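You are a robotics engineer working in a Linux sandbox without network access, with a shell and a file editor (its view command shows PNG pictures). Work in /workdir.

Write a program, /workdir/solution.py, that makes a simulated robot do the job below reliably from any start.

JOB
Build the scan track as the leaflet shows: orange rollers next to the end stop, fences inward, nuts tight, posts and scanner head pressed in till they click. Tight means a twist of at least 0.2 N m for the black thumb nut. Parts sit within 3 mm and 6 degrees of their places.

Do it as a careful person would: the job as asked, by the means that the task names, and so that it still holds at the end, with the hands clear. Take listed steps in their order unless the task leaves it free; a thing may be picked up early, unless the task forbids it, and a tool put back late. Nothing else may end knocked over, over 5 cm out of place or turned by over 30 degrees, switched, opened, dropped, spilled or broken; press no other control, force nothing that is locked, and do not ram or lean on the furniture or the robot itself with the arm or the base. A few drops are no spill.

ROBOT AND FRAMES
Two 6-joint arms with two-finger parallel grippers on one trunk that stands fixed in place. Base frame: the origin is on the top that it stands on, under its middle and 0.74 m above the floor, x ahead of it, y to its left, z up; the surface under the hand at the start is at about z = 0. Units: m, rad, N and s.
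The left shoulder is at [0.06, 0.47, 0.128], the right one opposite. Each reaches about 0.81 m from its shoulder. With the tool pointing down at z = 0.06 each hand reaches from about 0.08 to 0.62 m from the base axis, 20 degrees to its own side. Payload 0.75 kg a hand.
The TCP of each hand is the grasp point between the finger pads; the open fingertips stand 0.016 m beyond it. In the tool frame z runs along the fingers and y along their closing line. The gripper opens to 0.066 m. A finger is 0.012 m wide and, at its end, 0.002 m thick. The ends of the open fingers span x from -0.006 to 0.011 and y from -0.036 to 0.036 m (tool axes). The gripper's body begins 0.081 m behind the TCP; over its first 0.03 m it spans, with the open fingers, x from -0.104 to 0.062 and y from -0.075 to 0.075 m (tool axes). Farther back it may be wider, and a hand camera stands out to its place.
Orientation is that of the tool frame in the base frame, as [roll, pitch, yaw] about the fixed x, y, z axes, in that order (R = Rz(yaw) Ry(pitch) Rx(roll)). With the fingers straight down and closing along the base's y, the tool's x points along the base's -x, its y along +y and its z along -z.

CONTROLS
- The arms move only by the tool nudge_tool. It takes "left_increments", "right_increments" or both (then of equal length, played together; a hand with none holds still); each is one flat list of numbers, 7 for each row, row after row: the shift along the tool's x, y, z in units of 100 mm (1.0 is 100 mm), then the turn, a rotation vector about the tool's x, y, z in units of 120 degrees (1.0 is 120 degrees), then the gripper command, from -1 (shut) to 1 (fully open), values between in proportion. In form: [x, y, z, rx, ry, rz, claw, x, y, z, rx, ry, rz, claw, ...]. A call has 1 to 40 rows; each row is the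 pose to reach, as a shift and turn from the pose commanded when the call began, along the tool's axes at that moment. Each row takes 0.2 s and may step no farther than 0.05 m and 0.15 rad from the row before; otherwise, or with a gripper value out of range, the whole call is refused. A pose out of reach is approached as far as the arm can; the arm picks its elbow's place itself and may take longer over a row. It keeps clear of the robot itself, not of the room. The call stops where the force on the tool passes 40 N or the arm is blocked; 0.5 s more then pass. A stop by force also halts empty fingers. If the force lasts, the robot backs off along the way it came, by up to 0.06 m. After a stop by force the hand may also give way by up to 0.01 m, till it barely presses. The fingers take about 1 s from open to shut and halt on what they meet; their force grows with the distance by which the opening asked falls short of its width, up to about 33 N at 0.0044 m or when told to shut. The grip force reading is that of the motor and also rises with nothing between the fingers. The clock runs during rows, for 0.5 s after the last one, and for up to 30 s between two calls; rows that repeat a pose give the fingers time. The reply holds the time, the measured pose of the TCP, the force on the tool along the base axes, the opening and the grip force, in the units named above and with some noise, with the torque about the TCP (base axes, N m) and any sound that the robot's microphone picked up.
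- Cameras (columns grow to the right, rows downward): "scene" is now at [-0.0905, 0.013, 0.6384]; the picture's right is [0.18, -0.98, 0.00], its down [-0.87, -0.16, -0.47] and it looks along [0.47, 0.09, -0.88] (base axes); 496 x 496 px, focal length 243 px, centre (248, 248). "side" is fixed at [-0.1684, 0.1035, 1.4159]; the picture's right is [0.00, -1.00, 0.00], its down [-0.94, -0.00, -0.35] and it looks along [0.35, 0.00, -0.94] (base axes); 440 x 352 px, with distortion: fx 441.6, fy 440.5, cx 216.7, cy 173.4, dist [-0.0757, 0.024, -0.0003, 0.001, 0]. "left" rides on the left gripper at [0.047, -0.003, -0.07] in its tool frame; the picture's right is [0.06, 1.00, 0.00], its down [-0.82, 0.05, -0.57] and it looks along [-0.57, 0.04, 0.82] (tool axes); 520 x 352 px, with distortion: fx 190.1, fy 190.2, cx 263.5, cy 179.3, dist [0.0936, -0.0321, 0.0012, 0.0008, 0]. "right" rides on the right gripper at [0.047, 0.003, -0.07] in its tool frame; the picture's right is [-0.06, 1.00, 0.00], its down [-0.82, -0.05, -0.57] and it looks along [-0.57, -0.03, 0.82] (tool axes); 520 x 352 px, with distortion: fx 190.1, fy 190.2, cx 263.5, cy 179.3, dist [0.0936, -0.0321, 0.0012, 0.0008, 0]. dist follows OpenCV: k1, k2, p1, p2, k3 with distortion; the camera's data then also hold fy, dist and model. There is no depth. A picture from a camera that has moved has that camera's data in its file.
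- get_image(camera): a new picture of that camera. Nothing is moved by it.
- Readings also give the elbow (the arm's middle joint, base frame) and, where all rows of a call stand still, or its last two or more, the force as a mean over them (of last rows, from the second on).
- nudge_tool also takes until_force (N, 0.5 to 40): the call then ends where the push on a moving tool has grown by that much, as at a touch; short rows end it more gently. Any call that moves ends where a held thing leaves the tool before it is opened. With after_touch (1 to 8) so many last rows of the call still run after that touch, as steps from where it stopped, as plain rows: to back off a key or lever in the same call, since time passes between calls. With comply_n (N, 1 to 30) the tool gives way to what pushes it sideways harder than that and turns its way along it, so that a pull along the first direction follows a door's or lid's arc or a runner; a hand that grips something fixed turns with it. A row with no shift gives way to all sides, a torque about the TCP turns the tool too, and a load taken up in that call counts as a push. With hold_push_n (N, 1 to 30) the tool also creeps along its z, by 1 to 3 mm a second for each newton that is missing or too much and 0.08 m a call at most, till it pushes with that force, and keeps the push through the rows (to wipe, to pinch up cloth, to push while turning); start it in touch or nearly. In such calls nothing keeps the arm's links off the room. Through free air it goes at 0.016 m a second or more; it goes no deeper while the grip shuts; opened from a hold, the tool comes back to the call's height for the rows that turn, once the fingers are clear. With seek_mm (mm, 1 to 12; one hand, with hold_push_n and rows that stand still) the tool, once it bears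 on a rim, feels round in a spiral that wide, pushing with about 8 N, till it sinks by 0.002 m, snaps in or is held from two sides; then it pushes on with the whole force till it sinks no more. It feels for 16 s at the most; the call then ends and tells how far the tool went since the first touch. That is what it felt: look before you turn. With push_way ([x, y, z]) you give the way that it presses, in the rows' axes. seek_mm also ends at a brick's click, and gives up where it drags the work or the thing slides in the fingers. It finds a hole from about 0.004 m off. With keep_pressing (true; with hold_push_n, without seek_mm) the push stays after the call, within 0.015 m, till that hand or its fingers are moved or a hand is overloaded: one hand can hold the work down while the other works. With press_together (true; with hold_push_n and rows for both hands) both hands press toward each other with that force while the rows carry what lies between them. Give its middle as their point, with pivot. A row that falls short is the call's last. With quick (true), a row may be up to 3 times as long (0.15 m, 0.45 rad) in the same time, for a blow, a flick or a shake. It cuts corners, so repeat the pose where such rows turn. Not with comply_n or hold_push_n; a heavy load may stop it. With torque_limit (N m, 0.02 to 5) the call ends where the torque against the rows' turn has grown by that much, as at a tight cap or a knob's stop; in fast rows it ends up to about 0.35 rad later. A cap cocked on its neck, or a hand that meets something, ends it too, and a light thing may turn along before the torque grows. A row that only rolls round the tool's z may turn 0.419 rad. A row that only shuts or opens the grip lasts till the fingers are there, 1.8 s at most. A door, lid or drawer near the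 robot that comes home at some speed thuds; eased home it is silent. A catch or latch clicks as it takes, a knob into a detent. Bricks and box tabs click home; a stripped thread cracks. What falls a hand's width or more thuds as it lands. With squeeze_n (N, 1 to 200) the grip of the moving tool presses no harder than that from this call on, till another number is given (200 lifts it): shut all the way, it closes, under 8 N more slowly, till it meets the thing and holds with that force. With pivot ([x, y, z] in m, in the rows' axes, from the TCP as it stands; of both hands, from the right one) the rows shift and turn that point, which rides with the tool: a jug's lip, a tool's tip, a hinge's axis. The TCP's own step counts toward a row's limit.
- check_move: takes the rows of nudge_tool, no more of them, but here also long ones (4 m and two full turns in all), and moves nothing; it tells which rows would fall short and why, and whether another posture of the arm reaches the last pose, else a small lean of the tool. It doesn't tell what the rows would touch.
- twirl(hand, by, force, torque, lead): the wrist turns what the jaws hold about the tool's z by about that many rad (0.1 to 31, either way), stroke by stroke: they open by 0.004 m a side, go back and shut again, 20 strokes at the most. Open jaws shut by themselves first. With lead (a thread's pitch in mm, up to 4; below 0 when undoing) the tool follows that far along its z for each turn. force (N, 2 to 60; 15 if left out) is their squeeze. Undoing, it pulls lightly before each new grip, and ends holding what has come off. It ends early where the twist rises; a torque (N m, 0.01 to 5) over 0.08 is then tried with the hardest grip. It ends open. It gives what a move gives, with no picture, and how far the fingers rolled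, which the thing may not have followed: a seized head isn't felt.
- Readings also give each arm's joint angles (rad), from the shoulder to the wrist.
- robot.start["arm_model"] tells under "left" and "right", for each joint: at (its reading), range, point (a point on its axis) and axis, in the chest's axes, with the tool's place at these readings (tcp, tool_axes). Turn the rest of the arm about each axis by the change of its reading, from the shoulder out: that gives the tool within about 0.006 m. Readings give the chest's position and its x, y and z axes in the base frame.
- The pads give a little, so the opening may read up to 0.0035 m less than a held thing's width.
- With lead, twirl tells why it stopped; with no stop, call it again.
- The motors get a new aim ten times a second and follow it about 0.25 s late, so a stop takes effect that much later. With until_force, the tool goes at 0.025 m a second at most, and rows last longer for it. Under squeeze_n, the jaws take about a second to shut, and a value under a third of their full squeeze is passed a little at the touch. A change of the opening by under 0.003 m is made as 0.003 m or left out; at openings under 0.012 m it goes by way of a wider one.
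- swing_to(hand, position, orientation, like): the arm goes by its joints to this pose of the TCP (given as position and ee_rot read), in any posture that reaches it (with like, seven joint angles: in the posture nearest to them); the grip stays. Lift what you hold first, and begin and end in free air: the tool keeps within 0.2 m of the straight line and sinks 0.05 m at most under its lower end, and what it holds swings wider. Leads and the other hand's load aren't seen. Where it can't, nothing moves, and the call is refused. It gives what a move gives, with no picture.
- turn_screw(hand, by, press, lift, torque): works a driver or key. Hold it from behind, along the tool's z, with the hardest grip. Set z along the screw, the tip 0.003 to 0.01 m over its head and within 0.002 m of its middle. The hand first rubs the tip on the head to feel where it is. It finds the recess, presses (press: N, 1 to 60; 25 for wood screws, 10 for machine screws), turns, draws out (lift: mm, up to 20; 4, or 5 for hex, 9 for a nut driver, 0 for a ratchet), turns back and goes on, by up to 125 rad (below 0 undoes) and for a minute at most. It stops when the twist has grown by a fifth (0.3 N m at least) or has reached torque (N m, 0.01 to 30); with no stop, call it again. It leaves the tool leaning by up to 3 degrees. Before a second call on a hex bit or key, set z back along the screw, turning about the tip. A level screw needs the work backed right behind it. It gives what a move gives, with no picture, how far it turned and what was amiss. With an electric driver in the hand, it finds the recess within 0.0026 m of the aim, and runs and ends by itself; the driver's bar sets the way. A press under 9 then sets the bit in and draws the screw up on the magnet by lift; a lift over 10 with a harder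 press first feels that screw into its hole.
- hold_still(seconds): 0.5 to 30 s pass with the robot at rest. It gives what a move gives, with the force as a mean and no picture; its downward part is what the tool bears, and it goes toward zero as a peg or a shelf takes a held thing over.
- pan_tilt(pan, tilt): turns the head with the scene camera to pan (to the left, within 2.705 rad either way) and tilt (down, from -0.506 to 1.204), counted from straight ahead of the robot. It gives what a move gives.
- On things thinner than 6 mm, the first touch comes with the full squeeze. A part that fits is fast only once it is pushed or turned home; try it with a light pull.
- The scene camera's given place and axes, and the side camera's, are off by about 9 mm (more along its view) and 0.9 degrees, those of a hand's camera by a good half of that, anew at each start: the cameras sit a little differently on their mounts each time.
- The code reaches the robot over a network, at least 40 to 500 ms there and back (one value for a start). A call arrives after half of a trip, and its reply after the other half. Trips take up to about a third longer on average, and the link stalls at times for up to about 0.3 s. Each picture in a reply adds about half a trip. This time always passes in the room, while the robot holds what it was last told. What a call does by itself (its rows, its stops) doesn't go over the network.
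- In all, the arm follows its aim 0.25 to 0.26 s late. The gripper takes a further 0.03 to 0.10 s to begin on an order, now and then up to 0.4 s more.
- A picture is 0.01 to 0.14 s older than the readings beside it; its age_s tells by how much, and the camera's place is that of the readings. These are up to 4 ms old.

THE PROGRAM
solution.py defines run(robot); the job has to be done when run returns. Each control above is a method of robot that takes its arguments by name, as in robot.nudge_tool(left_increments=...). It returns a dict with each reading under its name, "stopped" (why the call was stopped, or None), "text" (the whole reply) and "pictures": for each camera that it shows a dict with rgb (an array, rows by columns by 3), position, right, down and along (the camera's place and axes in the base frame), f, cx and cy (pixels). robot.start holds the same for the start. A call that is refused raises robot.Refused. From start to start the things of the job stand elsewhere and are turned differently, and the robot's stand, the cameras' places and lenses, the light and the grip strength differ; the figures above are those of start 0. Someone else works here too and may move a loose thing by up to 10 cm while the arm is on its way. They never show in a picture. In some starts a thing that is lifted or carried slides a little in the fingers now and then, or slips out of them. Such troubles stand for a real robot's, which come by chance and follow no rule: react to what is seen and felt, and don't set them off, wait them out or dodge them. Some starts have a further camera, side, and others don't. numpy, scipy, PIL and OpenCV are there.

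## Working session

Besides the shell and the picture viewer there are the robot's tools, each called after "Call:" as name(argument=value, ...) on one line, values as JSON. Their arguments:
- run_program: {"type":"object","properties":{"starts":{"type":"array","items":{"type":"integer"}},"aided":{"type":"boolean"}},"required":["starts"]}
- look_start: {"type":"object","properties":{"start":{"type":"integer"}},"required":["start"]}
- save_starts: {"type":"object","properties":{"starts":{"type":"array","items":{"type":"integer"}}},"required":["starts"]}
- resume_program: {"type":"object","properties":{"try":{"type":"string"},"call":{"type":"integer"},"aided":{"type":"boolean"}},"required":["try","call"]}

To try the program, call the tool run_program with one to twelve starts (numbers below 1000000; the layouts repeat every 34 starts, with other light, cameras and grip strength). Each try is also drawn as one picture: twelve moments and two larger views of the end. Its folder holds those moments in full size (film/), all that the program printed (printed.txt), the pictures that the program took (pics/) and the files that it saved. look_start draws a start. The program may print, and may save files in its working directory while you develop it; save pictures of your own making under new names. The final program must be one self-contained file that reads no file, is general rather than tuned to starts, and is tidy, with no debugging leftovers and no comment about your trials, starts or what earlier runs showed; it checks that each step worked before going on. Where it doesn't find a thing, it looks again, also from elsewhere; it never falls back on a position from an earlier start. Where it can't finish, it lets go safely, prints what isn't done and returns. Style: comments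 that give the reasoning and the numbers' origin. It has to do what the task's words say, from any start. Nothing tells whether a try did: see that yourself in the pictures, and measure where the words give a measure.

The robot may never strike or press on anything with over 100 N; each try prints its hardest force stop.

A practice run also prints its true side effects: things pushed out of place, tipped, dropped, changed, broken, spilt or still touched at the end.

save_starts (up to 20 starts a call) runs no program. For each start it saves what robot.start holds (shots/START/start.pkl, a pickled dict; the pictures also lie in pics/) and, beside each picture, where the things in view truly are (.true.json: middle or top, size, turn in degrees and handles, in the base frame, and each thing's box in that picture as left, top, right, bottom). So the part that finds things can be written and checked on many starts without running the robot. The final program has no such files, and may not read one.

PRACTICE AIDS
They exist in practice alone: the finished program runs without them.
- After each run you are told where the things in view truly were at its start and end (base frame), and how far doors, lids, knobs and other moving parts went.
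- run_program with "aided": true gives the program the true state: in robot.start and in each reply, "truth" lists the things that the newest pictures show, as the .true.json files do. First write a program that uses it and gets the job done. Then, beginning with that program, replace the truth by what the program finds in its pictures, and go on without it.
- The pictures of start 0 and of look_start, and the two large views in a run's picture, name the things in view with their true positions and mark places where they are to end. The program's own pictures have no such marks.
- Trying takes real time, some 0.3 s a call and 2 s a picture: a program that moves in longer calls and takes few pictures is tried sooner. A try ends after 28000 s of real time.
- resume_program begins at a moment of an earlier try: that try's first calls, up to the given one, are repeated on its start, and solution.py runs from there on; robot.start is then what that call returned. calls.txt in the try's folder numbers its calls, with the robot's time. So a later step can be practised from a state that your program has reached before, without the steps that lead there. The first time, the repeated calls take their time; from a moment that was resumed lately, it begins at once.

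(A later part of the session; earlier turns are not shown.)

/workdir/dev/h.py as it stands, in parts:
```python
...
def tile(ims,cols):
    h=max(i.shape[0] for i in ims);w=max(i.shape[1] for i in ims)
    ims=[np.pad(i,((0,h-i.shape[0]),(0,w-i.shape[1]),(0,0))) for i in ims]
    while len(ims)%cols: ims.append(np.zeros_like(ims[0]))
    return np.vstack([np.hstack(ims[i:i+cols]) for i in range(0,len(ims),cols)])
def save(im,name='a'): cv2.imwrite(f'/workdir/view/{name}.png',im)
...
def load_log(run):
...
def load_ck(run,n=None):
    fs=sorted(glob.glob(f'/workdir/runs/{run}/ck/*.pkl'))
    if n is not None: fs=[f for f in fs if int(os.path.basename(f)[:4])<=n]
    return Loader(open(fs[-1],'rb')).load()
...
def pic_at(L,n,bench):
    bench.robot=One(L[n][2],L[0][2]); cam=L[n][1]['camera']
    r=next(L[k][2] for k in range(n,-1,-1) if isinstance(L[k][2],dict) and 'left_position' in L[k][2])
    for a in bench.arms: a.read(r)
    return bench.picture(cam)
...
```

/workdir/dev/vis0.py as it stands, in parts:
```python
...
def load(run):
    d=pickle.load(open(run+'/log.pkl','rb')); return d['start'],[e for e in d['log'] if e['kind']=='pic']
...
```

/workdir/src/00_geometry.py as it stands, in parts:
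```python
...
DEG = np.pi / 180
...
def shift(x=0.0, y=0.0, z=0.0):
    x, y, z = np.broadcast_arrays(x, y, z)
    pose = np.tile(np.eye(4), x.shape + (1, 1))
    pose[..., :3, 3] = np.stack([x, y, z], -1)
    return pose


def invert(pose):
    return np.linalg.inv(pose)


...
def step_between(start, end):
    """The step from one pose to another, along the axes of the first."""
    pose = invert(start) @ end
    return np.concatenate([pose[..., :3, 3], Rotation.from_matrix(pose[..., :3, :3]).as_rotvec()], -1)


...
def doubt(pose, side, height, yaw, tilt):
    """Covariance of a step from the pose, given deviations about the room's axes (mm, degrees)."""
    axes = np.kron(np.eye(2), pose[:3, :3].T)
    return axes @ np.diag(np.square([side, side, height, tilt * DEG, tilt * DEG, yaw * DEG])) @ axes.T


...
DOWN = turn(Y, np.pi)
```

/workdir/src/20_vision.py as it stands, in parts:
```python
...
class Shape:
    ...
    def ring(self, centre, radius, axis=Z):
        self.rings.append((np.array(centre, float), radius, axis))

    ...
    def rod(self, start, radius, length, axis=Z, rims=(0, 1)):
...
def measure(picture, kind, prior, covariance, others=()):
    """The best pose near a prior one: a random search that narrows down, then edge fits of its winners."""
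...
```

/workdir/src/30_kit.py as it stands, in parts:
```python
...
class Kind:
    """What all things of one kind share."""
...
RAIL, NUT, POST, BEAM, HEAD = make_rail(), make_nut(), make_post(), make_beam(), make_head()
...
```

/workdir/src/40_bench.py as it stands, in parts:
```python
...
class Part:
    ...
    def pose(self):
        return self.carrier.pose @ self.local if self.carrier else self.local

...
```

```bash
cd /workdir; sed -n '/#328   over/,$p' runs/011_start8/dev.log | cut -c1-330 | grep -v "pick \|lifted" | head -130; python3 - <<'E'
import sys; sys.path.insert(0,'dev')
from h import *
L=load_log('011_start8')
print(L[308][2]['text']); print([k for k in L[308][2]])
E
```

```text
#328   over 11 [-0.37 -2.26 -6.86] [2.9 0.2 6.5|-0.6 0.6 -0.4]
#331   over 6 [-0.61 -0.65 -4.29] [1.1 0.5 4.2|-0.4 0.2 -0.1]
#332   down 1.0 [ 0.63 -0.66  0.16] [ 5.2  6.1 -0.4]
#333   down -4.0 [ 0.94 -0.55 -2.98] [2.  2.4 5.8]
#338   fit nut (376.1 22.7 -2.5|yaw -0.0 tilt 1.3) moved [1.1 -2.3 -2.5|1.3 -0.0 -0.0] sd [0.2 0.6 1.1|1.1 1.1 1.5] score 0.57 col 1.00 n 94
#338 PLAN nut left cost 17.1 final False (376.1 22.3 15.5|yaw -104.8 tilt 151.3) (400.0 50.0 18.0|yaw -90.0 tilt 150.0)
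#341   fit nut (375.4 20.3 -1.5|yaw 0.0 tilt 1.1) moved [-0.7 -2.4 1.0|-0.2 0.1 0.0] sd [0.2 0.2 0.9|0.6 0.6 2.5] score 0.55 col 0.03 n 93
#348   closed 23.0 33.2 [0.4 -0.9 -0.1|0.0 0.2 -0.2] [-1.   2.2  0.7]
#351   fit nut (400.3 48.0 35.6|yaw 90.1 tilt 3.2) moved [0.2 -0.3 0.6|0.1 2.4 -0.0] sd [0.2 0.2 0.5|0.9 1.0 0.9] score 0.55 col 0.82 n 81
#352   over 11 [-1.7  -0.41  0.35] [0.5 1.7 -0.1|0.1 -0.1 -0.0]
#354   over 6 [ 0.42 -0.02  0.06] [-0.0 -0.5 -0.1|-0.1 0.2 -0.1]
#355   down 1.0 [-0.29  0.33  1.13] [ 0.5 -0.4  1.1]
#356   down -4.0 [ 1.39 -1.97 -0.54] [-3.1  3.1  1.7]
#361   fit nut (401.9 48.2 -0.4|yaw -0.0 tilt 0.3) moved [1.9 -1.8 -0.4|-0.2 0.2 0.0] sd [0.3 0.2 1.1|1.1 1.2 1.5] score 0.69 col 0.16 n 84
#361 PLAN nut left cost 0.0 final True (402.0 48.2 17.6|yaw 180.0 tilt 179.7) (167.7 96.2 68.3|yaw 85.8 tilt 179.8)
#363   fit nut (402.7 48.3 -1.2|yaw 0.0 tilt 0.2) moved [0.8 0.2 -0.8|0.1 -0.3 0.0] sd [0.3 0.2 0.9|0.6 0.7 2.5] score 0.57 col 0.43 n 102
#367   closed 24.0 33.6 [-0.0 1.0 -0.1|-0.1 -0.4 0.2] [ 1.4 -1.6  9. ]
#370   fit nut (169.0 92.0 87.6|yaw -93.6 tilt 3.4) moved [2.1 0.3 -1.5|0.2 -2.1 0.0] sd [0.3 0.2 0.4|0.8 0.9 0.8] score 0.47 col 0.55 n 95
#370   fit frame (233.4 -44.4 4.8|yaw -94.1 tilt 0.2) moved [0.5 0.0 -0.0|0.0 0.0 0.1] sd [0.1 0.1 0.2|0.1 0.1 0.1] score 0.57 col 0.13 n 227
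#371   over 19 [-0.73 -0.65  2.67] [-0.3 -0.8 -2.7|-0.2 -0.7 0.0]
#372   over 14 [-0.04  0.46 -0.15] [0.5 -0.1 0.2|-0.0 -0.2 -0.1]
#373   down 9.0 [-0.19  0.59  7.62] [-0.8  0.5  0.8]
#374   down 4.7 [1.08 0.41 5.23] [-0.7  0.8  9.8]
#375   down 0.3 [1.1  0.31 5.26] [-1.3  2.1 14.7]
#375 CHECKPOINT fasten real 726 s
#376 TEXT twirl fingers rolled: 10.542 | strokes: 6
#376   twirl [0.2 0.7 -2.0|0.2 0.2 63.5] 65.9 [ 0.3 -0.6  1.4]
#377 TEXT twirl fingers rolled: 10.472 | strokes: 4
#377   twirl [1.6 -3.6 -1.0|1.3 0.2 131.0] 65.9 [ 0.8 -2.5  0.2]
#378 TEXT twirl fingers rolled: 6.301 | strokes: 4
#378   twirl [-7.0 -11.7 10.6|0.7 -0.4 154.3] 65.0 [-4.3 -1.4  1.7]
#383   fit frame (233.9 -44.5 4.9|yaw -94.2 tilt 0.2) moved [0.1 0.4 0.1|-0.0 0.0 -0.0] sd [0.2 0.2 0.4|0.1 0.1 0.1] score 0.53 col 0.21 n 83
#383   fit nut (167.2 96.9 51.0|yaw -94.2 tilt 1.6) moved [-1.3 -0.8 0.5|-0.8 1.2 0.0] sd [0.4 0.3 0.9|1.1 1.1 1.5] score 0.60 col 0.44 n 100
#383 RESULT nut left 5.3 [-1.3 -0.8 0.5|-0.8 1.2 0.0]
#383 CHECKPOINT nut real 936 s
#383 PLAN nut right cost 0.5 final True (214.8 -298.1 17.8|yaw 128.2 tilt 180.0) (302.1 -155.0 67.4|yaw -109.2 tilt 179.8)
#387   fit nut (216.2 -299.2 -1.1|yaw -141.8 tilt 0.3) moved [-0.4 1.7 -0.9|0.3 0.0 0.0] sd [0.2 0.4 1.0|0.7 0.6 2.5] score 0.57 col 1.00 n 93
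#391   closed 23.7 32.8 [-0.3 0.5 0.3|-0.0 0.1 0.1] [0.2 1.7 7.3]
#394   fit nut (304.4 -153.0 79.9|yaw 70.7 tilt 3.8) moved [1.5 -0.6 -1.2|-0.3 -3.1 0.0] sd [0.4 0.2 0.6|0.9 1.0 0.8] score 0.54 col 0.71 n 80
#394   fit frame (233.8 -44.9 5.2|yaw -94.1 tilt 0.2) moved [0.3 -0.1 0.3|0.0 -0.0 0.1] sd [0.2 0.2 0.2|0.1 0.1 0.1] score 0.56 col 0.11 n 134
#395   over 19 [-1.24 -0.23 -3.63] [0.3 1.0 3.7|-0.1 0.4 -0.5]
#398   over 14 [ 0.65 -0.17  0.1 ] [-0.0 -0.7 -0.1|0.0 0.0 0.1]
#399   down 9.0 [-0.71 -0.43  8.04] [-0.2  0.6  1.2]
#400   down 4.7 [-1.33  0.2   6.79] [-0.3 -0.9  7.6]
#401   down 0.3 [-0.63  0.69  5.85] [-1.3 -1.6 14.5]
#401 CHECKPOINT fasten real 959 s
#402 TEXT twirl fingers rolled: 18.675 | strokes: 7
#402   twirl [-2.0 -0.3 -0.6|1.1 1.0 166.1] 37.400000000000006 [1.2 1.4 1.2]
#403 STOPPED twirl the twist at the wrist rose to the torque asked for
#403 TEXT twirl fingers rolled: 0.297 | strokes: 2 | stopped: the twist at the wrist rose to the torque asked for
#403   twirl [-3.4 -1.2 2.8|0.7 0.5 7.3] 65.60000000000001 [0.9 0.5 0.5]
#408   fit frame (233.6 -43.9 4.7|yaw -94.3 tilt 0.2) moved [-1.0 -0.2 -0.5|0.0 0.0 -0.2] sd [0.2 0.1 0.2|0.1 0.1 0.1] score 0.49 col 0.13 n 214
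#408   fit nut (302.7 -153.3 51.7|yaw -94.3 tilt 0.9) moved [-1.2 0.9 2.4|0.5 0.6 -0.0] sd [0.3 0.3 1.3|1.2 1.2 1.5] score 0.60 col 0.96 n 78
#408 RESULT nut left 5.9 [-1.2 0.9 2.4|0.5 0.6 -0.0]
#408 CHECKPOINT nut real 1094 s
#408 PLAN nut right cost 0.5 final True (25.6 -297.5 17.9|yaw 169.6 tilt 180.0) (150.1 -143.2 67.4|yaw -109.3 tilt 179.8)
#411   fit nut (27.5 -297.5 -1.1|yaw -55.4 tilt 0.3) moved [1.1 1.5 -1.0|0.1 -0.3 0.0] sd [0.3 0.3 1.0|0.7 0.7 2.5] score 0.55 col 0.99 n 95
#416 TEXT nudge_tool right hand out of reach, approached as far as the arm can: row 1 (row 1: the arm would meet the robot's body; short by 0.003 m and 0.017 rad)
#417   closed 25.0 33.5 [1.4 -0.3 -0.0|-0.0 0.1 0.2] [-0.1  0.7  5.3]
#420   fit nut (152.2 -141.3 75.3|yaw 70.5 tilt 3.8) moved [3.4 -0.5 -1.5|-0.2 -3.5 0.0] sd [0.4 0.2 0.6|0.9 1.1 0.8] score 0.49 col 0.81 n 85
#420   fit frame (234.0 -44.0 5.1|yaw -94.2 tilt 0.2) moved [0.1 0.3 0.4|0.0 -0.0 0.1] sd [0.2 0.4 0.3|0.1 0.1 0.1] score 0.50 col 0.12 n 81
#421   over 19 [-2.29 -3.04 -4.28] [3.2 1.0 4.5|-0.4 0.4 -0.3]
#422   over 14 [-0.36 -0.36 -1.4 ] [0.3 0.2 1.4|-0.2 0.2 0.2]
#423   down 9.0 [ 0.04 -0.94  6.82] [1.1 1.6 7.2]
#424   down 4.7 [ 0.11 -0.65  6.86] [-1.5 -2.4 14.2]
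#425   down 0.3 [1.04 1.84 6.01] [-1.8 -1.7 15.2]
#425 CHECKPOINT fasten real 1113 s
#426 STOPPED twirl the twist at the wrist rose to the torque asked for
#426 TEXT twirl fingers rolled: 2.042 | strokes: 3 | stopped: the twist at the wrist rose to the torque asked for
#426   twirl [-2.3 2.9 0.8|0.5 1.0 124.7] 39.699999999999996 [-0.7 -1.5  0.3]
#431   fit frame (234.6 -44.4 5.3|yaw -94.2 tilt 0.1) moved [0.3 0.7 0.1|0.0 -0.0 -0.1] sd [0.5 0.3 0.4|0.1 0.1 0.1] score 0.44 col 0.09 n 109
#431   fit nut (151.7 -146.2 53.4|yaw -94.2 tilt 0.3) moved [2.6 0.8 3.4|0.0 -0.5 0.0] sd [0.5 0.3 1.2|1.2 1.3 1.5] score 0.49 col 0.84 n 95
#431 RESULT nut left 6.0 [2.6 0.8 3.4|0.0 -0.5 0.0]
#431 CHECKPOINT post real 1153 s
#431 PLAN post right cost 0.0 final True (373.0 -440.4 104.2|yaw -179.7 tilt 179.9) (130.1 -21.8 117.9|yaw 160.8 tilt 179.9)
#434   fit post (372.9 -439.2 20.1|yaw 0.3 tilt 0.2) moved [-0.0 1.3 0.9|0.1 0.1 -0.0] sd [0.6 0.3 1.2|0.2 0.3 2.5] score 0.43 col 0.17 n 106
#439   closed 14.7 32.7 [0.4 -0.6 -0.0|0.2 0.2 0.2] [0.8 0.9 4.4]
#442   fit post (133.7 -19.5 65.9|yaw -19.1 tilt 2.2) moved [2.4 0.6 1.3|0.6 -1.9 0.0] sd [0.4 0.2 0.7|0.1 0.4 0.8] score 0.58 col 0.17 n 83
#442   fit frame (234.5 -44.3 4.7|yaw -94.2 tilt 0.2) moved [-0.1 -0.1 -0.5|-0.1 0.0 0.1] sd [0.2 0.1 0.3|0.1 0.1 0.0] score 0.45 col 0.23 n 311
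#443   over 27 [ 0.86  1.31 -3.31] [-0.4 2.1 3.3|0.4 -0.1 -0.0]
#446   over 22 [1.19 1.12 0.83] [-0.7 1.1 -0.9|-0.2 -0.0 0.0]
#447   down 17.0 [-0.01  0.38 17.62] [0.7 1.3 0.9]
#448   down 11.8 [-0.33 -0.06 12.01] [0.6 0.4 0.4]
#449   down 6.5 [-0.61 -0.09  6.71] [-0.2 -0.4  0.5]
#450   down 1.2 [-0.53 -0.06  1.25] [-0.1  0.7  0.8]
#451   down -4.0 [0.14 1.3  0.59] [-0.9  1.3 11.1]
#451 CHECKPOINT fasten real 1176 s
#452 TEXT nudge_tool the right tool went since the first touch: [0.0007, 0.0012, -0.0013]
#452   pressed [-0.2 2.7 1.0|-0.0 0.3 0.4] 14.7 [-2.5 -0.8  9.8]
#457   fit frame (234.6 -44.0 4.4|yaw -94.2 tilt 0.3) moved [-0.2 0.1 -0.3|-0.1 0.0 -0.0] sd [0.2 0.1 0.3|0.1 0.1 0.1] score 0.44 col 0.07 n 317
#457   fit post (129.8 -21.5 34.1|yaw -94.2 tilt 0.4) moved [0.1 -0.2 1.8|0.5 -0.4 0.0] sd [0.5 0.5 1.4|0.3 0.2 1.5] score 0.55 col 0.13 n 53
#457 RESULT post left 0.6 [0.1 -0.2 1.8|0.5 -0.4 0.0]
#457 CHECKPOINT post real 1222 s
#457 PLAN post right cost 0.0 final True (372.3 -316.4 104.1|yaw -179.7 tilt 179.9) (341.7 -37.2 116.6|yaw -154.2 tilt 179.7)
#460   fit post (373.0 -315.0 19.6|yaw 0.3 tilt 0.2) moved [0.8 1.5 0.5|0.3 0.1 -0.0] sd [0.6 0.3 1.2|0.2 0.3 2.5] score 0.42 col 0.13 n 104
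#465   closed 14.7 32.9 [0.6 0.9 -0.8|-0.2 0.1 -0.1] [-0.1  0.1  3.9]
#468   fit post (338.6 -39.0 67.8|yaw 26.1 tilt 0.5) moved [-0.2 -0.9 1.8|-0.5 -0.6 -0.0] sd [0.4 0.2 0.5|0.1 0.3 0.8] score 0.47 col 0.07 n 94
#468   fit frame (235.3 -43.3 4.8|yaw -94.4 tilt 0.3) moved [-0.8 0.7 0.4|0.0 0.1 -0.2] sd [0.3 0.2 0.4|0.1 0.1 0.1] score 0.56 col 0.13 n 112
#469   over 27 [-0.69 -0.35 -4.49] [-0.0 -0.0 4.5|0.0 0.5 0.3]
#472   over 22 [-0.68  0.42 -1.01] [-0.1 0.7 1.0|0.1 0.3 0.3]
#473   down 17.0 [ 0.51  0.15 17.2 ] [3.4 5.2 0.3]
#474   down 11.8 [ 2.09  0.8  17.49] [ 2.8  2.4 11.8]
#474 CHECKPOINT fasten real 1240 s
#475 TEXT nudge_tool the right tool went since the first touch: [-0.0008, 0.001, -0.0027]
#475   pressed [-1.0 0.9 -14.7|-0.0 -0.8 0.2] 14.7 [-4. -7.  9.]
#480   fit frame (234.1 -43.3 4.7|yaw -94.4 tilt 0.3) moved [0.1 -1.2 -0.1|0.0 -0.0 -0.0] sd [0.3 0.2 0.4|0.1 0.1 0.1] score 0.58 col 0.15 n 102
#480   fit post (340.6 -36.8 31.7|yaw -94.4 tilt 0.5) moved [0.2 -0.4 -0.3|0.5 0.2 -0.0] sd [1.4 1.7 2.4|1.0 1.1 1.5] score 0.03 col 0.09 n 67
#480 RESULT post left 17.5 [-0.0 -0.0 0.0|0.0 -0.0 0.0]
#480 CHECKPOINT beam real 1288 s
#480 PLAN beam right cost 0.0 final True (343.7 -535.8 18.4|yaw -176.8 tilt 179.7) (235.7 -29.0 164.8|yaw 175.6 tilt 179.7)
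#483   fit beam (342.5 -534.1 2.8|yaw -176.5 tilt 1.1) moved [1.1 -1.7 2.4|0.0 1.3 0.3] sd [0.3 0.1 0.6|0.6 0.3 0.1] score 0.51 col 0.71 n 308
#488   closed 31.4 33.1 [-1.1 0.1 -0.1|0.1 -0.2 -0.1] [ 1.2 -0.8  6. ]
#491   fit beam (235.3 -25.6 176.6|yaw -4.1 tilt 0.9) moved [-1.5 -0.2 0.0|0.6 0.2 0.0] sd [0.2 0.1 0.2|0.6 0.1 0.0] score 0.49 col 0.08 n 416
#491   fit frame (234.7 -44.0 4.4|yaw -94.1 tilt 0.3) moved [0.6 0.7 -0.3|-0.0 -0.0 0.3] sd [0.3 0.1 0.3|0.1 0.1 0.0] score 0.48 col 0.15 n 170
#492   over 25 [ 0.78  0.8  -4.24] [-0.7 1.0 4.2|0.3 -0.1 -0.0]
#494   over 20 [ 0.66  0.23 -1.23] [-0.6 0.3 1.2|0.2 -0.1 0.0]
#495   down 15.0 [-0.46 -0.72 17.86] [2.9 5.6 1.8]
#496   down 10.2 [-0.3   0.07  8.26] [-0.1  1.5  2.5]
#497   down 5.5 [-0.61 -0.38  2.24] [1.1 1.7 2.5]
#498   down 0.8 [-0.5  -0.06 -0.45] [1.4 1.2 2.2]
#499   down -4.0 [-1.66  0.17 -5.47] [0.3 1.1 1.8]
#499 CHECKPOINT fasten real 1318 s
#504   fit frame (234.8 -44.1 4.2|yaw -94.2 tilt 0.3) moved [0.1 0.1 -0.2|-0.0 -0.0 -0.0] sd [0.3 0.1 0.3|0.1 0.1 0.0] score 0.48 col 0.14 n 194
#504   fit beam (233.5 -29.1 144.2|yaw -3.1 tilt 1.4) moved [-2.9 0.2 -2.0|-1.3 0.6 1.1] sd [0.3 0.2 0.8|1.1 0.3 0.2] score 0.24 col 0.21 n 319
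#504 RESULT beam left -5.5 [0.0 0.0 0.0|-0.0 0.0 0.0]
#504 CHECKPOINT scanner head real 1325 s
#504 PLAN scanner head right cost 1.1 final True (372.6 -378.5 38.1|yaw -104.7 tilt 179.9) (236.5 -29.7 181.3|yaw 175.8 tilt 179.7)
#506   fit scanner head (372.2 -377.0 20.3|yaw 0.3 tilt 0.2) moved [-0.4 1.5 1.1|-0.1 0.1 0.0] sd [0.2 0.2 0.5|0.4 0.4 2.5] score 0.65 col 0.93 n 161
#510   closed 40.300000000000004 33.0 [-0.2 0.2 0.3|0.0 -0.0 -0.6] [0.5 0.7 5.6]
#513   fit scanner head (234.3 -31.3 195.1|yaw -3.5 tilt 1.3) moved [-0.0 -0.3 0.9|-0.1 0.8 0.0] sd [0.2 0.1 0.2|0.4 0.3 0.8] score 0.48 col 0.86 n 154
t: 578.4
left_position: [0.3252, 0.0798, 0.0693]
left_ee_rot: [-3.082, 0.063, -0.927]
left_contact_force: [-0.6, 0.9, 0.7]
left_mean force: [-0.38, 0.25, 0.82]
left_torque: [-0.06, 0.04, -0.01]
left_finger_gap: 0.0659
left_finger_force: 0.1
left_joint angles: [0.997, 0.513, 0.0, 1.368, -0.056, 1.325, -3.06]
left_elbow: [0.1678, 0.303, 0.3601]
right_position: [0.3427, -0.558, 0.2461]
right_ee_rot: [-3.14, 0.017, 2.839]
right_contact_force: [0.3, -0.1, 0.2]
right_mean force: [0.05, -0.09, 0.02]
right_torque: [0.0, -0.02, -0.05]
right_finger_gap: 0.0656
right_finger_force: 0.1
right_joint angles: [-0.302, -0.22, 0.0, 1.749, -0.002, 1.595, -0.002]
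right_elbow: [0.053, -0.468, 0.4339]
chest position: [-0.0001, 0.0001, 0.128]
chest axes: [[1.0, 0.0, 0.0], [0.0, 1.0, 0.0], [0.0, 0.0, 1.0]]
head pan, tilt: [0.101, 1.0]
fingers rolled: 7.487
strokes: 5
['stopped', 'text', 't', 'left_position', 'left_ee_rot', 'left_contact_force', 'left_mean force', 'left_torque', 'left_finger_gap', 'left_finger_force', 'left_joint angles', 'left_elbow', 'right_position', 'right_ee_rot', 'right_contact_force', 'right_mean force', 'right_torque', 'right_finger_gap', 'right_finger_force', 'right_joint angles', 'right_elbow', 'chest position', 'chest axes', 'head pan, tilt', 'fingers rolled', 'strokes', 'pictures']
```

View /workdir/runs/011_start8/film.png

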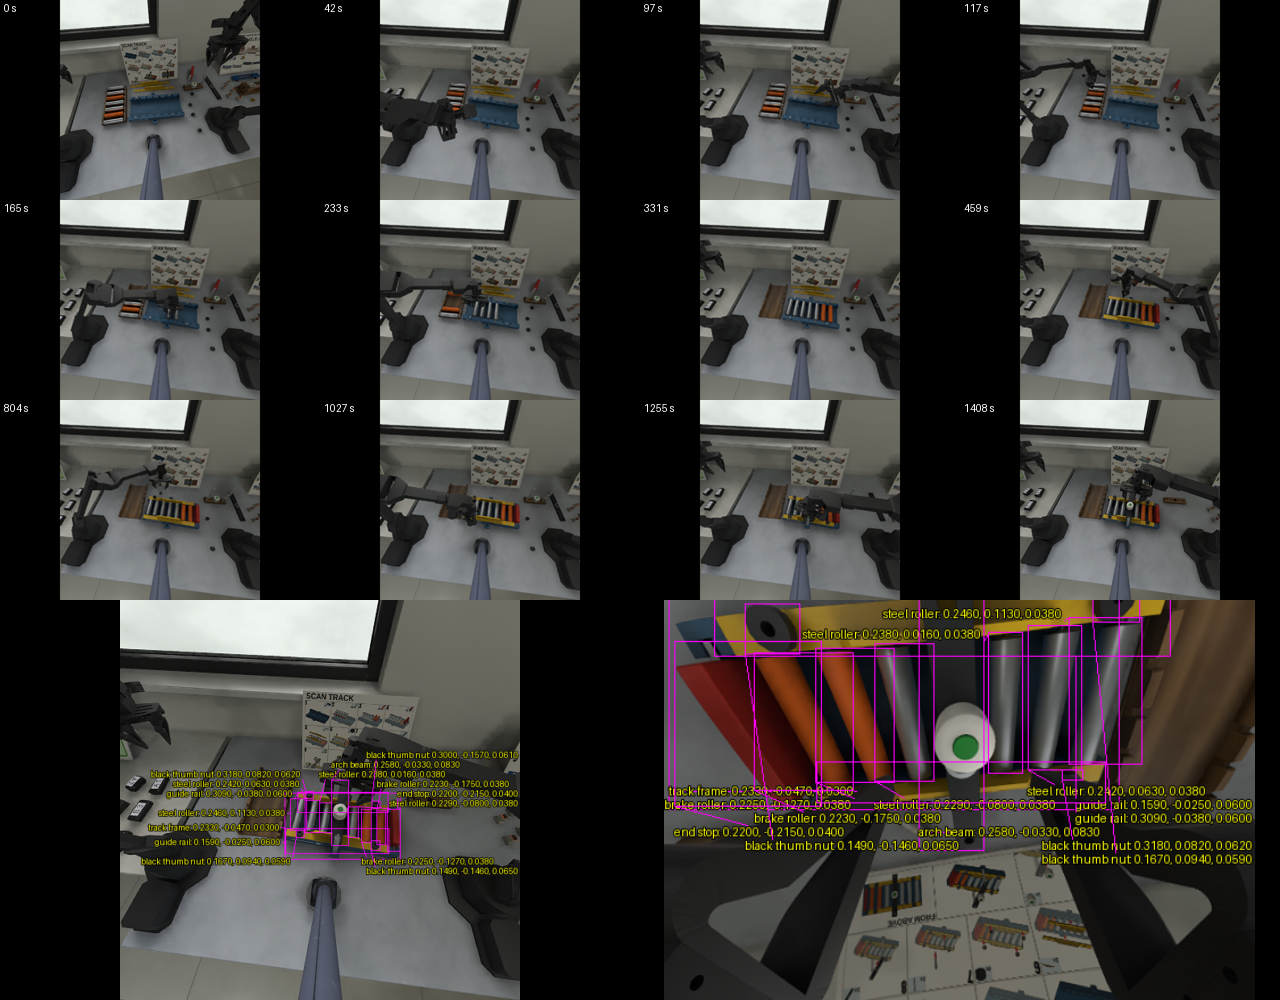

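```bash
cd /workdir; cat > tools/dbg.py <<'E'
import cv2,glob,sys,numpy as np
# dbg.py run cols scale name...
run,cols,sc=sys.argv[1],int(sys.argv[2]),float(sys.argv[3])
ims=[]
for n in sys.argv[4:]:
    box=None
    if ':' in n: n,*box=n.split(':'); box=[2*int(b) for b in box]
    r=run
    if '/' in n: r,n=n.split('/')
    f=sorted(glob.glob(f'/workdir/runs/{r}/dbg/*{n}*'))[0]; im=cv2.imread(f)
    if box: im=im[box[1]:box[3],box[0]:box[2]]
    ims.append(cv2.resize(im,None,fx=sc,fy=sc,interpolation=cv2.INTER_AREA if sc<1 else cv2.INTER_CUBIC))
h=max(i.shape[0] for i in ims);w=max(i.shape[1] for i in ims)
ims=[np.pad(i,((0,h-i.shape[0]),(0,w-i.shape[1]),(0,0))) for i in ims]
while len(ims)%cols: ims.append(np.zeros_like(ims[0]))
cv2.imwrite('/workdir/view/a.png',np.vstack([np.hstack(ims[i:i+cols]) for i in range(0,len(ims),cols)]))
E
python3 tools/dbg.py 011_start8 2 0.7 0442_post 0457_post 0468_post 0480_post 0491_beam 0504_beam
```

```text
(no output)
```

View /workdir/view/a.png

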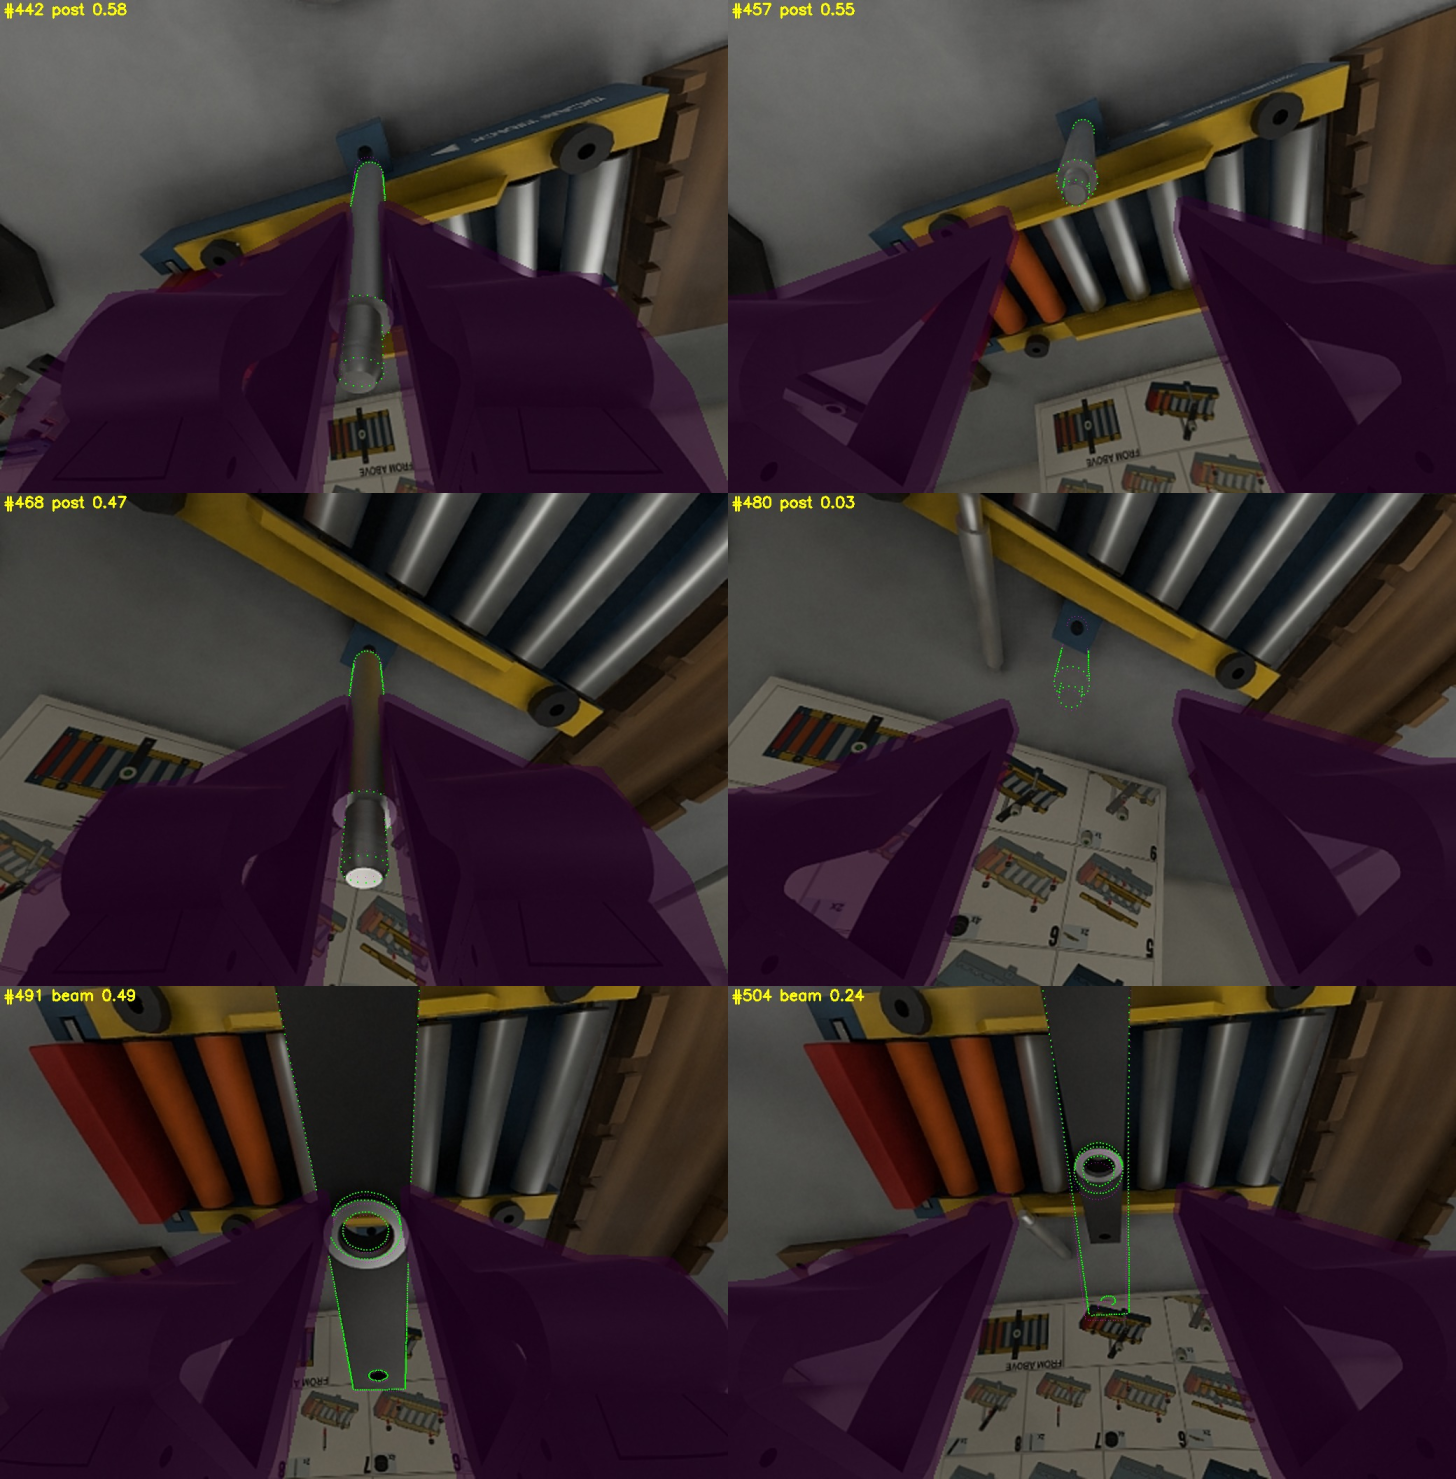

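```bash
cd /workdir; python3 - <<'E'
import sys; sys.path.insert(0,'dev')
from h import *
L=load_log('011_start8')
ims=[]
for n in (271,279,293,301,315,363,370,383,387,394,408,431):
    p=list(L[n][2]['pictures'].values())[0]['rgb']
    x,y=(252,170) if n not in (279,301,370,394) else (255,165)
    im=p[y-45:y+35,x-40:x+40] if n in (279,301,370,394) else p[95:175,215:295]
    im=(255*(im/255.)**0.55).astype(np.uint8)
    ims.append(cv2.resize(im[...,::-1].copy(),None,fx=5,fy=5,interpolation=cv2.INTER_CUBIC))
save(tile(ims,4))
E
```

```text
(no output)
```

View /workdir/view/a.png

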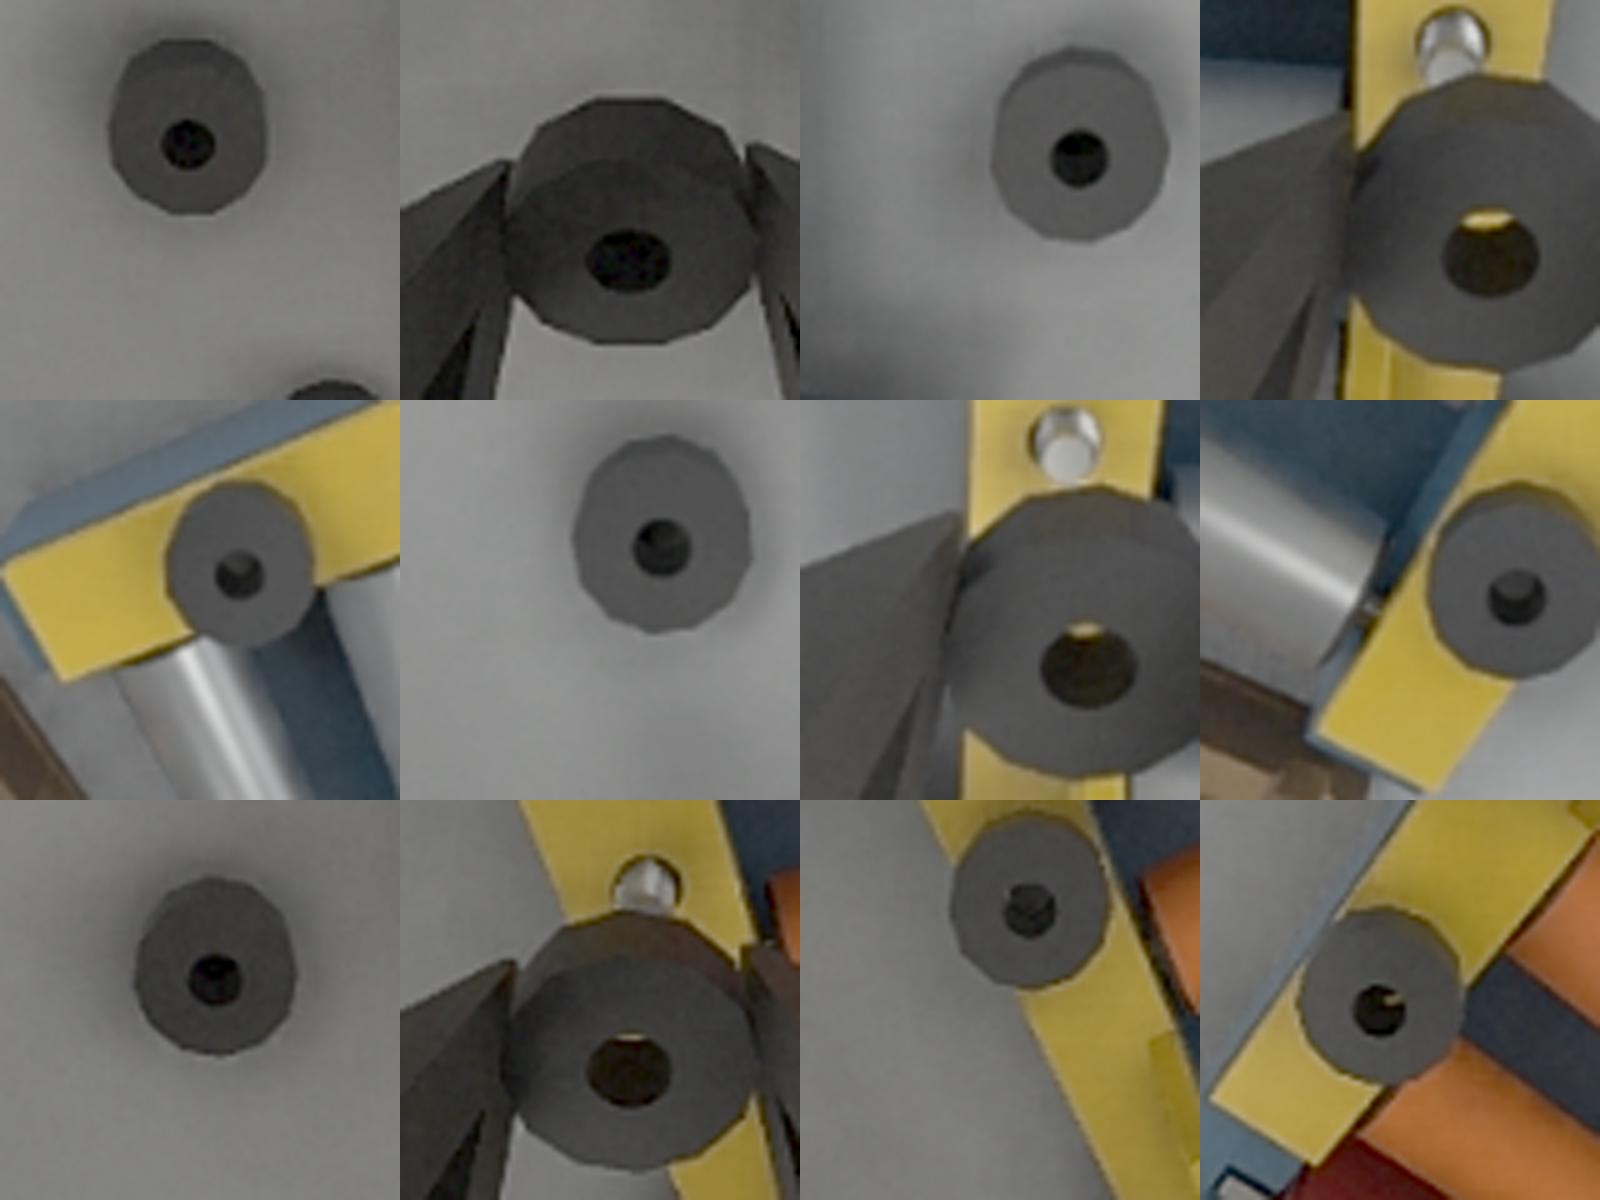

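```bash
cd /workdir; cat > dev/t_nut.py <<'E'
from h import *
L=load_log('011_start8'); job=load_ck('011_start8',269); b=job.bench
tab={271:(138.7,-291.3),293:(377.6,21.3),319:(308.3,-347.5),363:(402.7,48.3),387:(216.2,-299.2),411:(27.5,-297.5)}
hand={301:0,370:0,394:0,420:0}
P={n:pic_at(L,n,b) for n in tab}
H={}
for n in hand:
    p=pic_at(L,n,b); arm=[a for a in b.arms if a.hand==L[n][1]['camera']][0]; H[n]=(p,arm.pose)
for r,h,rh in ((12.8,13,3.9),(12.7,14,3.9),(12.7,14,3.75),(12.7,15,3.75),(12.5,14,3.75),(12.7,12,3.75)):
    k=Kind('nut'); k.shape.rod((0,0,0),r,h); k.shape.ring((0,0,h),rh); k.patches=NUT.patches
    print(r,h,rh)
    o=[]
    for n,xy in tab.items():
        pr=shift(*xy); f=measure(P[n],k,pr,doubt(pr,2,5,1,0.2)); o.append('%.1f(%.2f)'%(f.pose[2,3],f.score))
    print('  table z',*o)
    for n,(p,tool) in H.items():
        pr=tool@invert(shift(z=18)@DOWN); f=measure(p,k,pr,np.diag(np.square([3,1,3,3*DEG,6*DEG,DEG])))
        s=step_between(pr,f.pose); print('  hand',s[:3],np.degrees(s[3:5]),'%.2f'%f.score)
E
python3 dev/t_nut.py
```

```text
12.8 13 3.9
  table z -1.9(0.53) -2.0(0.62) -2.2(0.50) -1.7(0.57) -2.0(0.57) -2.2(0.56)
  hand [ 1.07  0.38 -1.34] [ 1.33 -3.97] 0.47
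  hand [ 2.3   0.38 -1.72] [ 1.92 -2.38] 0.48
  hand [ 1.64 -0.57 -1.3 ] [-0.06 -3.53] 0.54
  hand [ 3.57 -0.52 -1.75] [-0.11 -3.87] 0.49
12.7 14 3.9
  table z -1.4(0.52) -1.9(0.60) -2.4(0.45) -1.7(0.55) -2.1(0.54) -1.9(0.54)
  hand [ 1.32  0.4  -2.23] [ 1.45 -5.17] 0.45
  hand [ 2.58  0.45 -2.7 ] [ 2.16 -3.5 ] 0.46
  hand [ 1.98 -0.63 -2.3 ] [-0.16 -4.59] 0.51
  hand [ 3.91 -0.55 -2.66] [-0.3  -5.22] 0.47
12.7 14 3.75
  table z -1.5(0.49) -1.9(0.58) -2.7(0.45) -1.6(0.52) -2.2(0.52) -2.0(0.51)
  hand [ 1.32  0.44 -2.32] [ 2.32 -4.31] 0.44
  hand [ 2.69  0.45 -2.86] [ 2.77 -3.45] 0.46
  hand [ 2.04 -0.63 -2.39] [-0.22 -4.81] 0.49
  hand [ 3.92 -0.55 -2.67] [-0.16 -5.23] 0.44
12.7 15 3.75
  table z -1.7(0.49) -2.7(0.56) -2.6(0.43) -2.3(0.52) -2.8(0.50) -2.4(0.50)
  hand [ 1.84  0.53 -3.71] [ 2.72 -4.85] 0.41
  hand [ 3.37  0.44 -4.37] [ 2.33 -4.66] 0.43
  hand [ 2.66 -0.68 -3.79] [-0.66 -5.71] 0.47
  hand [ 4.44 -0.66 -3.98] [-1.02 -5.99] 0.42
12.5 14 3.75
  table z 0.0(0.49) -0.0(0.58) -1.8(0.45) 0.2(0.53) -0.4(0.52) -0.4(0.51)
  hand [ 0.75  0.35 -1.31] [ 2.34 -4.84] 0.45
  hand [ 2.16  0.32 -1.93] [ 2.47 -3.83] 0.46
  hand [ 1.35 -0.55 -1.29] [-0.33 -4.89] 0.49
  hand [ 3.27 -0.51 -1.63] [-0.36 -5.46] 0.45
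12.7 12 3.75
  table z -0.1(0.56) 0.2(0.63) 0.2(0.53) 0.3(0.57) 0.2(0.58) -0.0(0.57)
  hand [0.14 0.29 0.62] [ 2.36 -2.09] 0.48
  hand [1.39 0.22 0.31] [ 1.91 -1.68] 0.49
  hand [ 0.63 -0.45  0.83] [ 0.21 -2.75] 0.54
  hand [ 2.4  -0.47  0.5 ] [-0.21 -2.8 ] 0.50
```

```bash
cd /workdir; python3 - <<'E'
import json,glob
f=sorted(glob.glob('shots/8/pics/*scene*.true.json'))[0]
T=json.load(open(f)); T=T if isinstance(T,list) else T.get('things',T)
seen=set()
for t in T:
    if t['name'] not in seen: seen.add(t['name']); print(t)
E
sed -i 's/for r,h,rh in .*/for r,z0,h,rh in ((12.7,0,12,3.75),(12.7,0,11,3.75),(12.5,2,14,3.7),(12.5,3,14,3.7),(12.7,2,14,3.75),(12.7,1,13,3.75),(12.7,0,12,3.9),(12.7,0,12,4.0),(12.7,0,12,3.6)):/; s/k.shape.rod((0,0,0),r,h)/k.shape.rod((0,0,z0),r,h-z0)/; s/print(r,h,rh)/print(r,z0,h,rh)/' dev/t_nut.py; python3 dev/t_nut.py
```

```text
{'name': 'track frame', 'centre': [0.233, -0.047, 0.03], 'size': [0.37, 0.244, 0.059], 'yaw': -94.0, 'tilt': 0, 'foot_top_z': [0.0, 0.059], 'box': [169, 229, 310, 309]}
{'name': 'steel roller', 'centre': [0.178, 0.24, 0.024], 'size': [0.028, 0.028, 0.149], 'yaw': -180.0, 'tilt': 90, 'foot_top_z': [0.008, 0.04], 'box': [104, 291, 163, 309]}
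{'name': 'brake roller', 'centre': [0.222, 0.24, 0.024], 'size': [0.028, 0.028, 0.149], 'yaw': 0.0, 'tilt': 90, 'foot_top_z': [0.008, 0.04], 'box': [107, 276, 163, 293]}
{'name': 'end stop', 'centre': [0.498, -0.404, 0.033], 'size': [0.02, 0.149, 0.066], 'yaw': 64.0, 'tilt': 0, 'foot_top_z': [0.0, 0.066], 'box': [321, 163, 333, 204]}
{'name': 'guide rail', 'centre': [0.406, -0.061, 0.015], 'size': [0.33, 0.024, 0.03], 'yaw': -93.0, 'tilt': 0, 'foot_top_z': [0.0, 0.03], 'box': [184, 212, 284, 229]}
{'name': 'arch beam', 'centre': [0.343, -0.537, 0.008], 'size': [0.244, 0.032, 0.016], 'yaw': -177.0, 'tilt': 0, 'foot_top_z': [0.0, 0.016], 'box': [355, 189, 402, 248]}
{'name': 'black thumb nut', 'centre': [0.024, -0.299, 0.007], 'size': [0.026, 0.026, 0.013], 'yaw': 82.0, 'tilt': 0, 'foot_top_z': [0.0, 0.013], 'box': [341, 318, 353, 329]}
12.7 0 12 3.75
  table z -0.1(0.56) 0.2(0.63) 0.2(0.53) 0.3(0.57) 0.2(0.58) -0.0(0.57)
  hand [0.14 0.29 0.62] [ 2.36 -2.09] 0.48
  hand [1.39 0.22 0.31] [ 1.91 -1.68] 0.49
  hand [ 0.63 -0.45  0.83] [ 0.21 -2.75] 0.54
  hand [ 2.4  -0.47  0.5 ] [-0.21 -2.8 ] 0.50
12.7 0 11 3.75
  table z 1.3(0.61) 1.4(0.66) 1.9(0.56) 1.6(0.60) 1.6(0.60) 1.3(0.61)
  hand [-0.5   0.14  2.29] [ 1.34 -1.55] 0.49
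  hand [0.65 0.1  2.07] [ 1.52 -0.58] 0.52
  hand [-0.19 -0.4   2.64] [ 0.36 -1.54] 0.56
  hand [ 1.57 -0.4   2.3 ] [ 0.02 -1.6 ] 0.51
12.5 2 14 3.7
  table z -0.3(0.55) 0.1(0.63) -0.0(0.53) 0.3(0.57) 0.2(0.58) -0.1(0.57)
  hand [-0.36  0.22 -0.33] [ 1.4  -2.76] 0.47
  hand [ 0.83  0.19 -0.65] [ 1.96 -1.89] 0.49
  hand [-0.01 -0.4   0.  ] [ 0.14 -2.9 ] 0.54
  hand [ 1.77 -0.43 -0.33] [-0.37 -3.1 ] 0.50
12.5 3 14 3.7
  table z 0.3(0.59) 0.4(0.65) 0.8(0.56) 0.6(0.59) 0.7(0.61) 0.4(0.60)
  hand [-1.    0.06  0.34] [ 0.48 -2.13] 0.48
  hand [0.06 0.09 0.11] [ 1.62 -0.75] 0.52
  hand [-0.82 -0.3   0.81] [ 0.42 -1.77] 0.56
  hand [ 0.87 -0.36  0.52] [-0.05 -1.75] 0.52
12.7 2 14 3.75
  table z -2.0(0.55) -1.7(0.63) -1.7(0.54) -1.6(0.57) -1.7(0.59) -1.9(0.57)
  hand [ 0.2   0.27 -1.27] [ 0.83 -2.58] 0.46
  hand [ 1.36  0.28 -1.58] [ 1.92 -1.54] 0.50
  hand [ 0.62 -0.45 -1.04] [ 0.27 -2.64] 0.54
  hand [ 2.48 -0.46 -1.43] [ 0.01 -2.83] 0.50
12.7 1 13 3.75
  table z -1.0(0.55) -0.8(0.63) -0.7(0.53) -0.6(0.57) -0.7(0.58) -1.0(0.57)
  hand [ 0.21  0.25 -0.33] [ 0.99 -2.82] 0.46
  hand [ 1.37  0.25 -0.62] [ 1.93 -1.59] 0.50
  hand [ 0.65 -0.44 -0.12] [ 0.26 -2.72] 0.54
  hand [ 2.46 -0.47 -0.49] [-0.05 -2.85] 0.50
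12.7 0 12 3.9
  table z -0.2(0.58) 0.1(0.65) 0.2(0.55) 0.3(0.60) 0.2(0.60) -0.0(0.59)
  hand [0.19 0.24 0.65] [ 1.03 -3.16] 0.49
  hand [1.32 0.22 0.42] [ 1.64 -1.52] 0.52
  hand [ 0.56 -0.47  0.93] [ 0.09 -2.5 ] 0.58
  hand [ 2.38 -0.47  0.51] [-0.39 -2.66] 0.53
12.7 0 12 4.0
  table z -0.2(0.60) 0.0(0.66) 0.1(0.56) 0.2(0.61) 0.2(0.61) -0.1(0.61)
  hand [0.2  0.24 0.66] [ 0.89 -3.44] 0.52
  hand [1.32 0.21 0.43] [ 1.01 -1.7 ] 0.54
  hand [ 0.54 -0.47  0.96] [ 0.03 -2.4 ] 0.61
  hand [ 2.4  -0.47  0.49] [-0.47 -2.68] 0.56
12.7 0 12 3.6
  table z -0.2(0.55) 0.2(0.60) 0.3(0.52) 0.3(0.55) 0.2(0.56) -0.0(0.55)
  hand [0.18 0.27 0.6 ] [ 1.97 -2.53] 0.46
  hand [1.44 0.22 0.25] [ 1.9  -1.94] 0.49
  hand [ 0.69 -0.45  0.73] [ 0.38 -2.99] 0.52
  hand [ 2.44 -0.47  0.44] [-0.2  -2.98] 0.47
```

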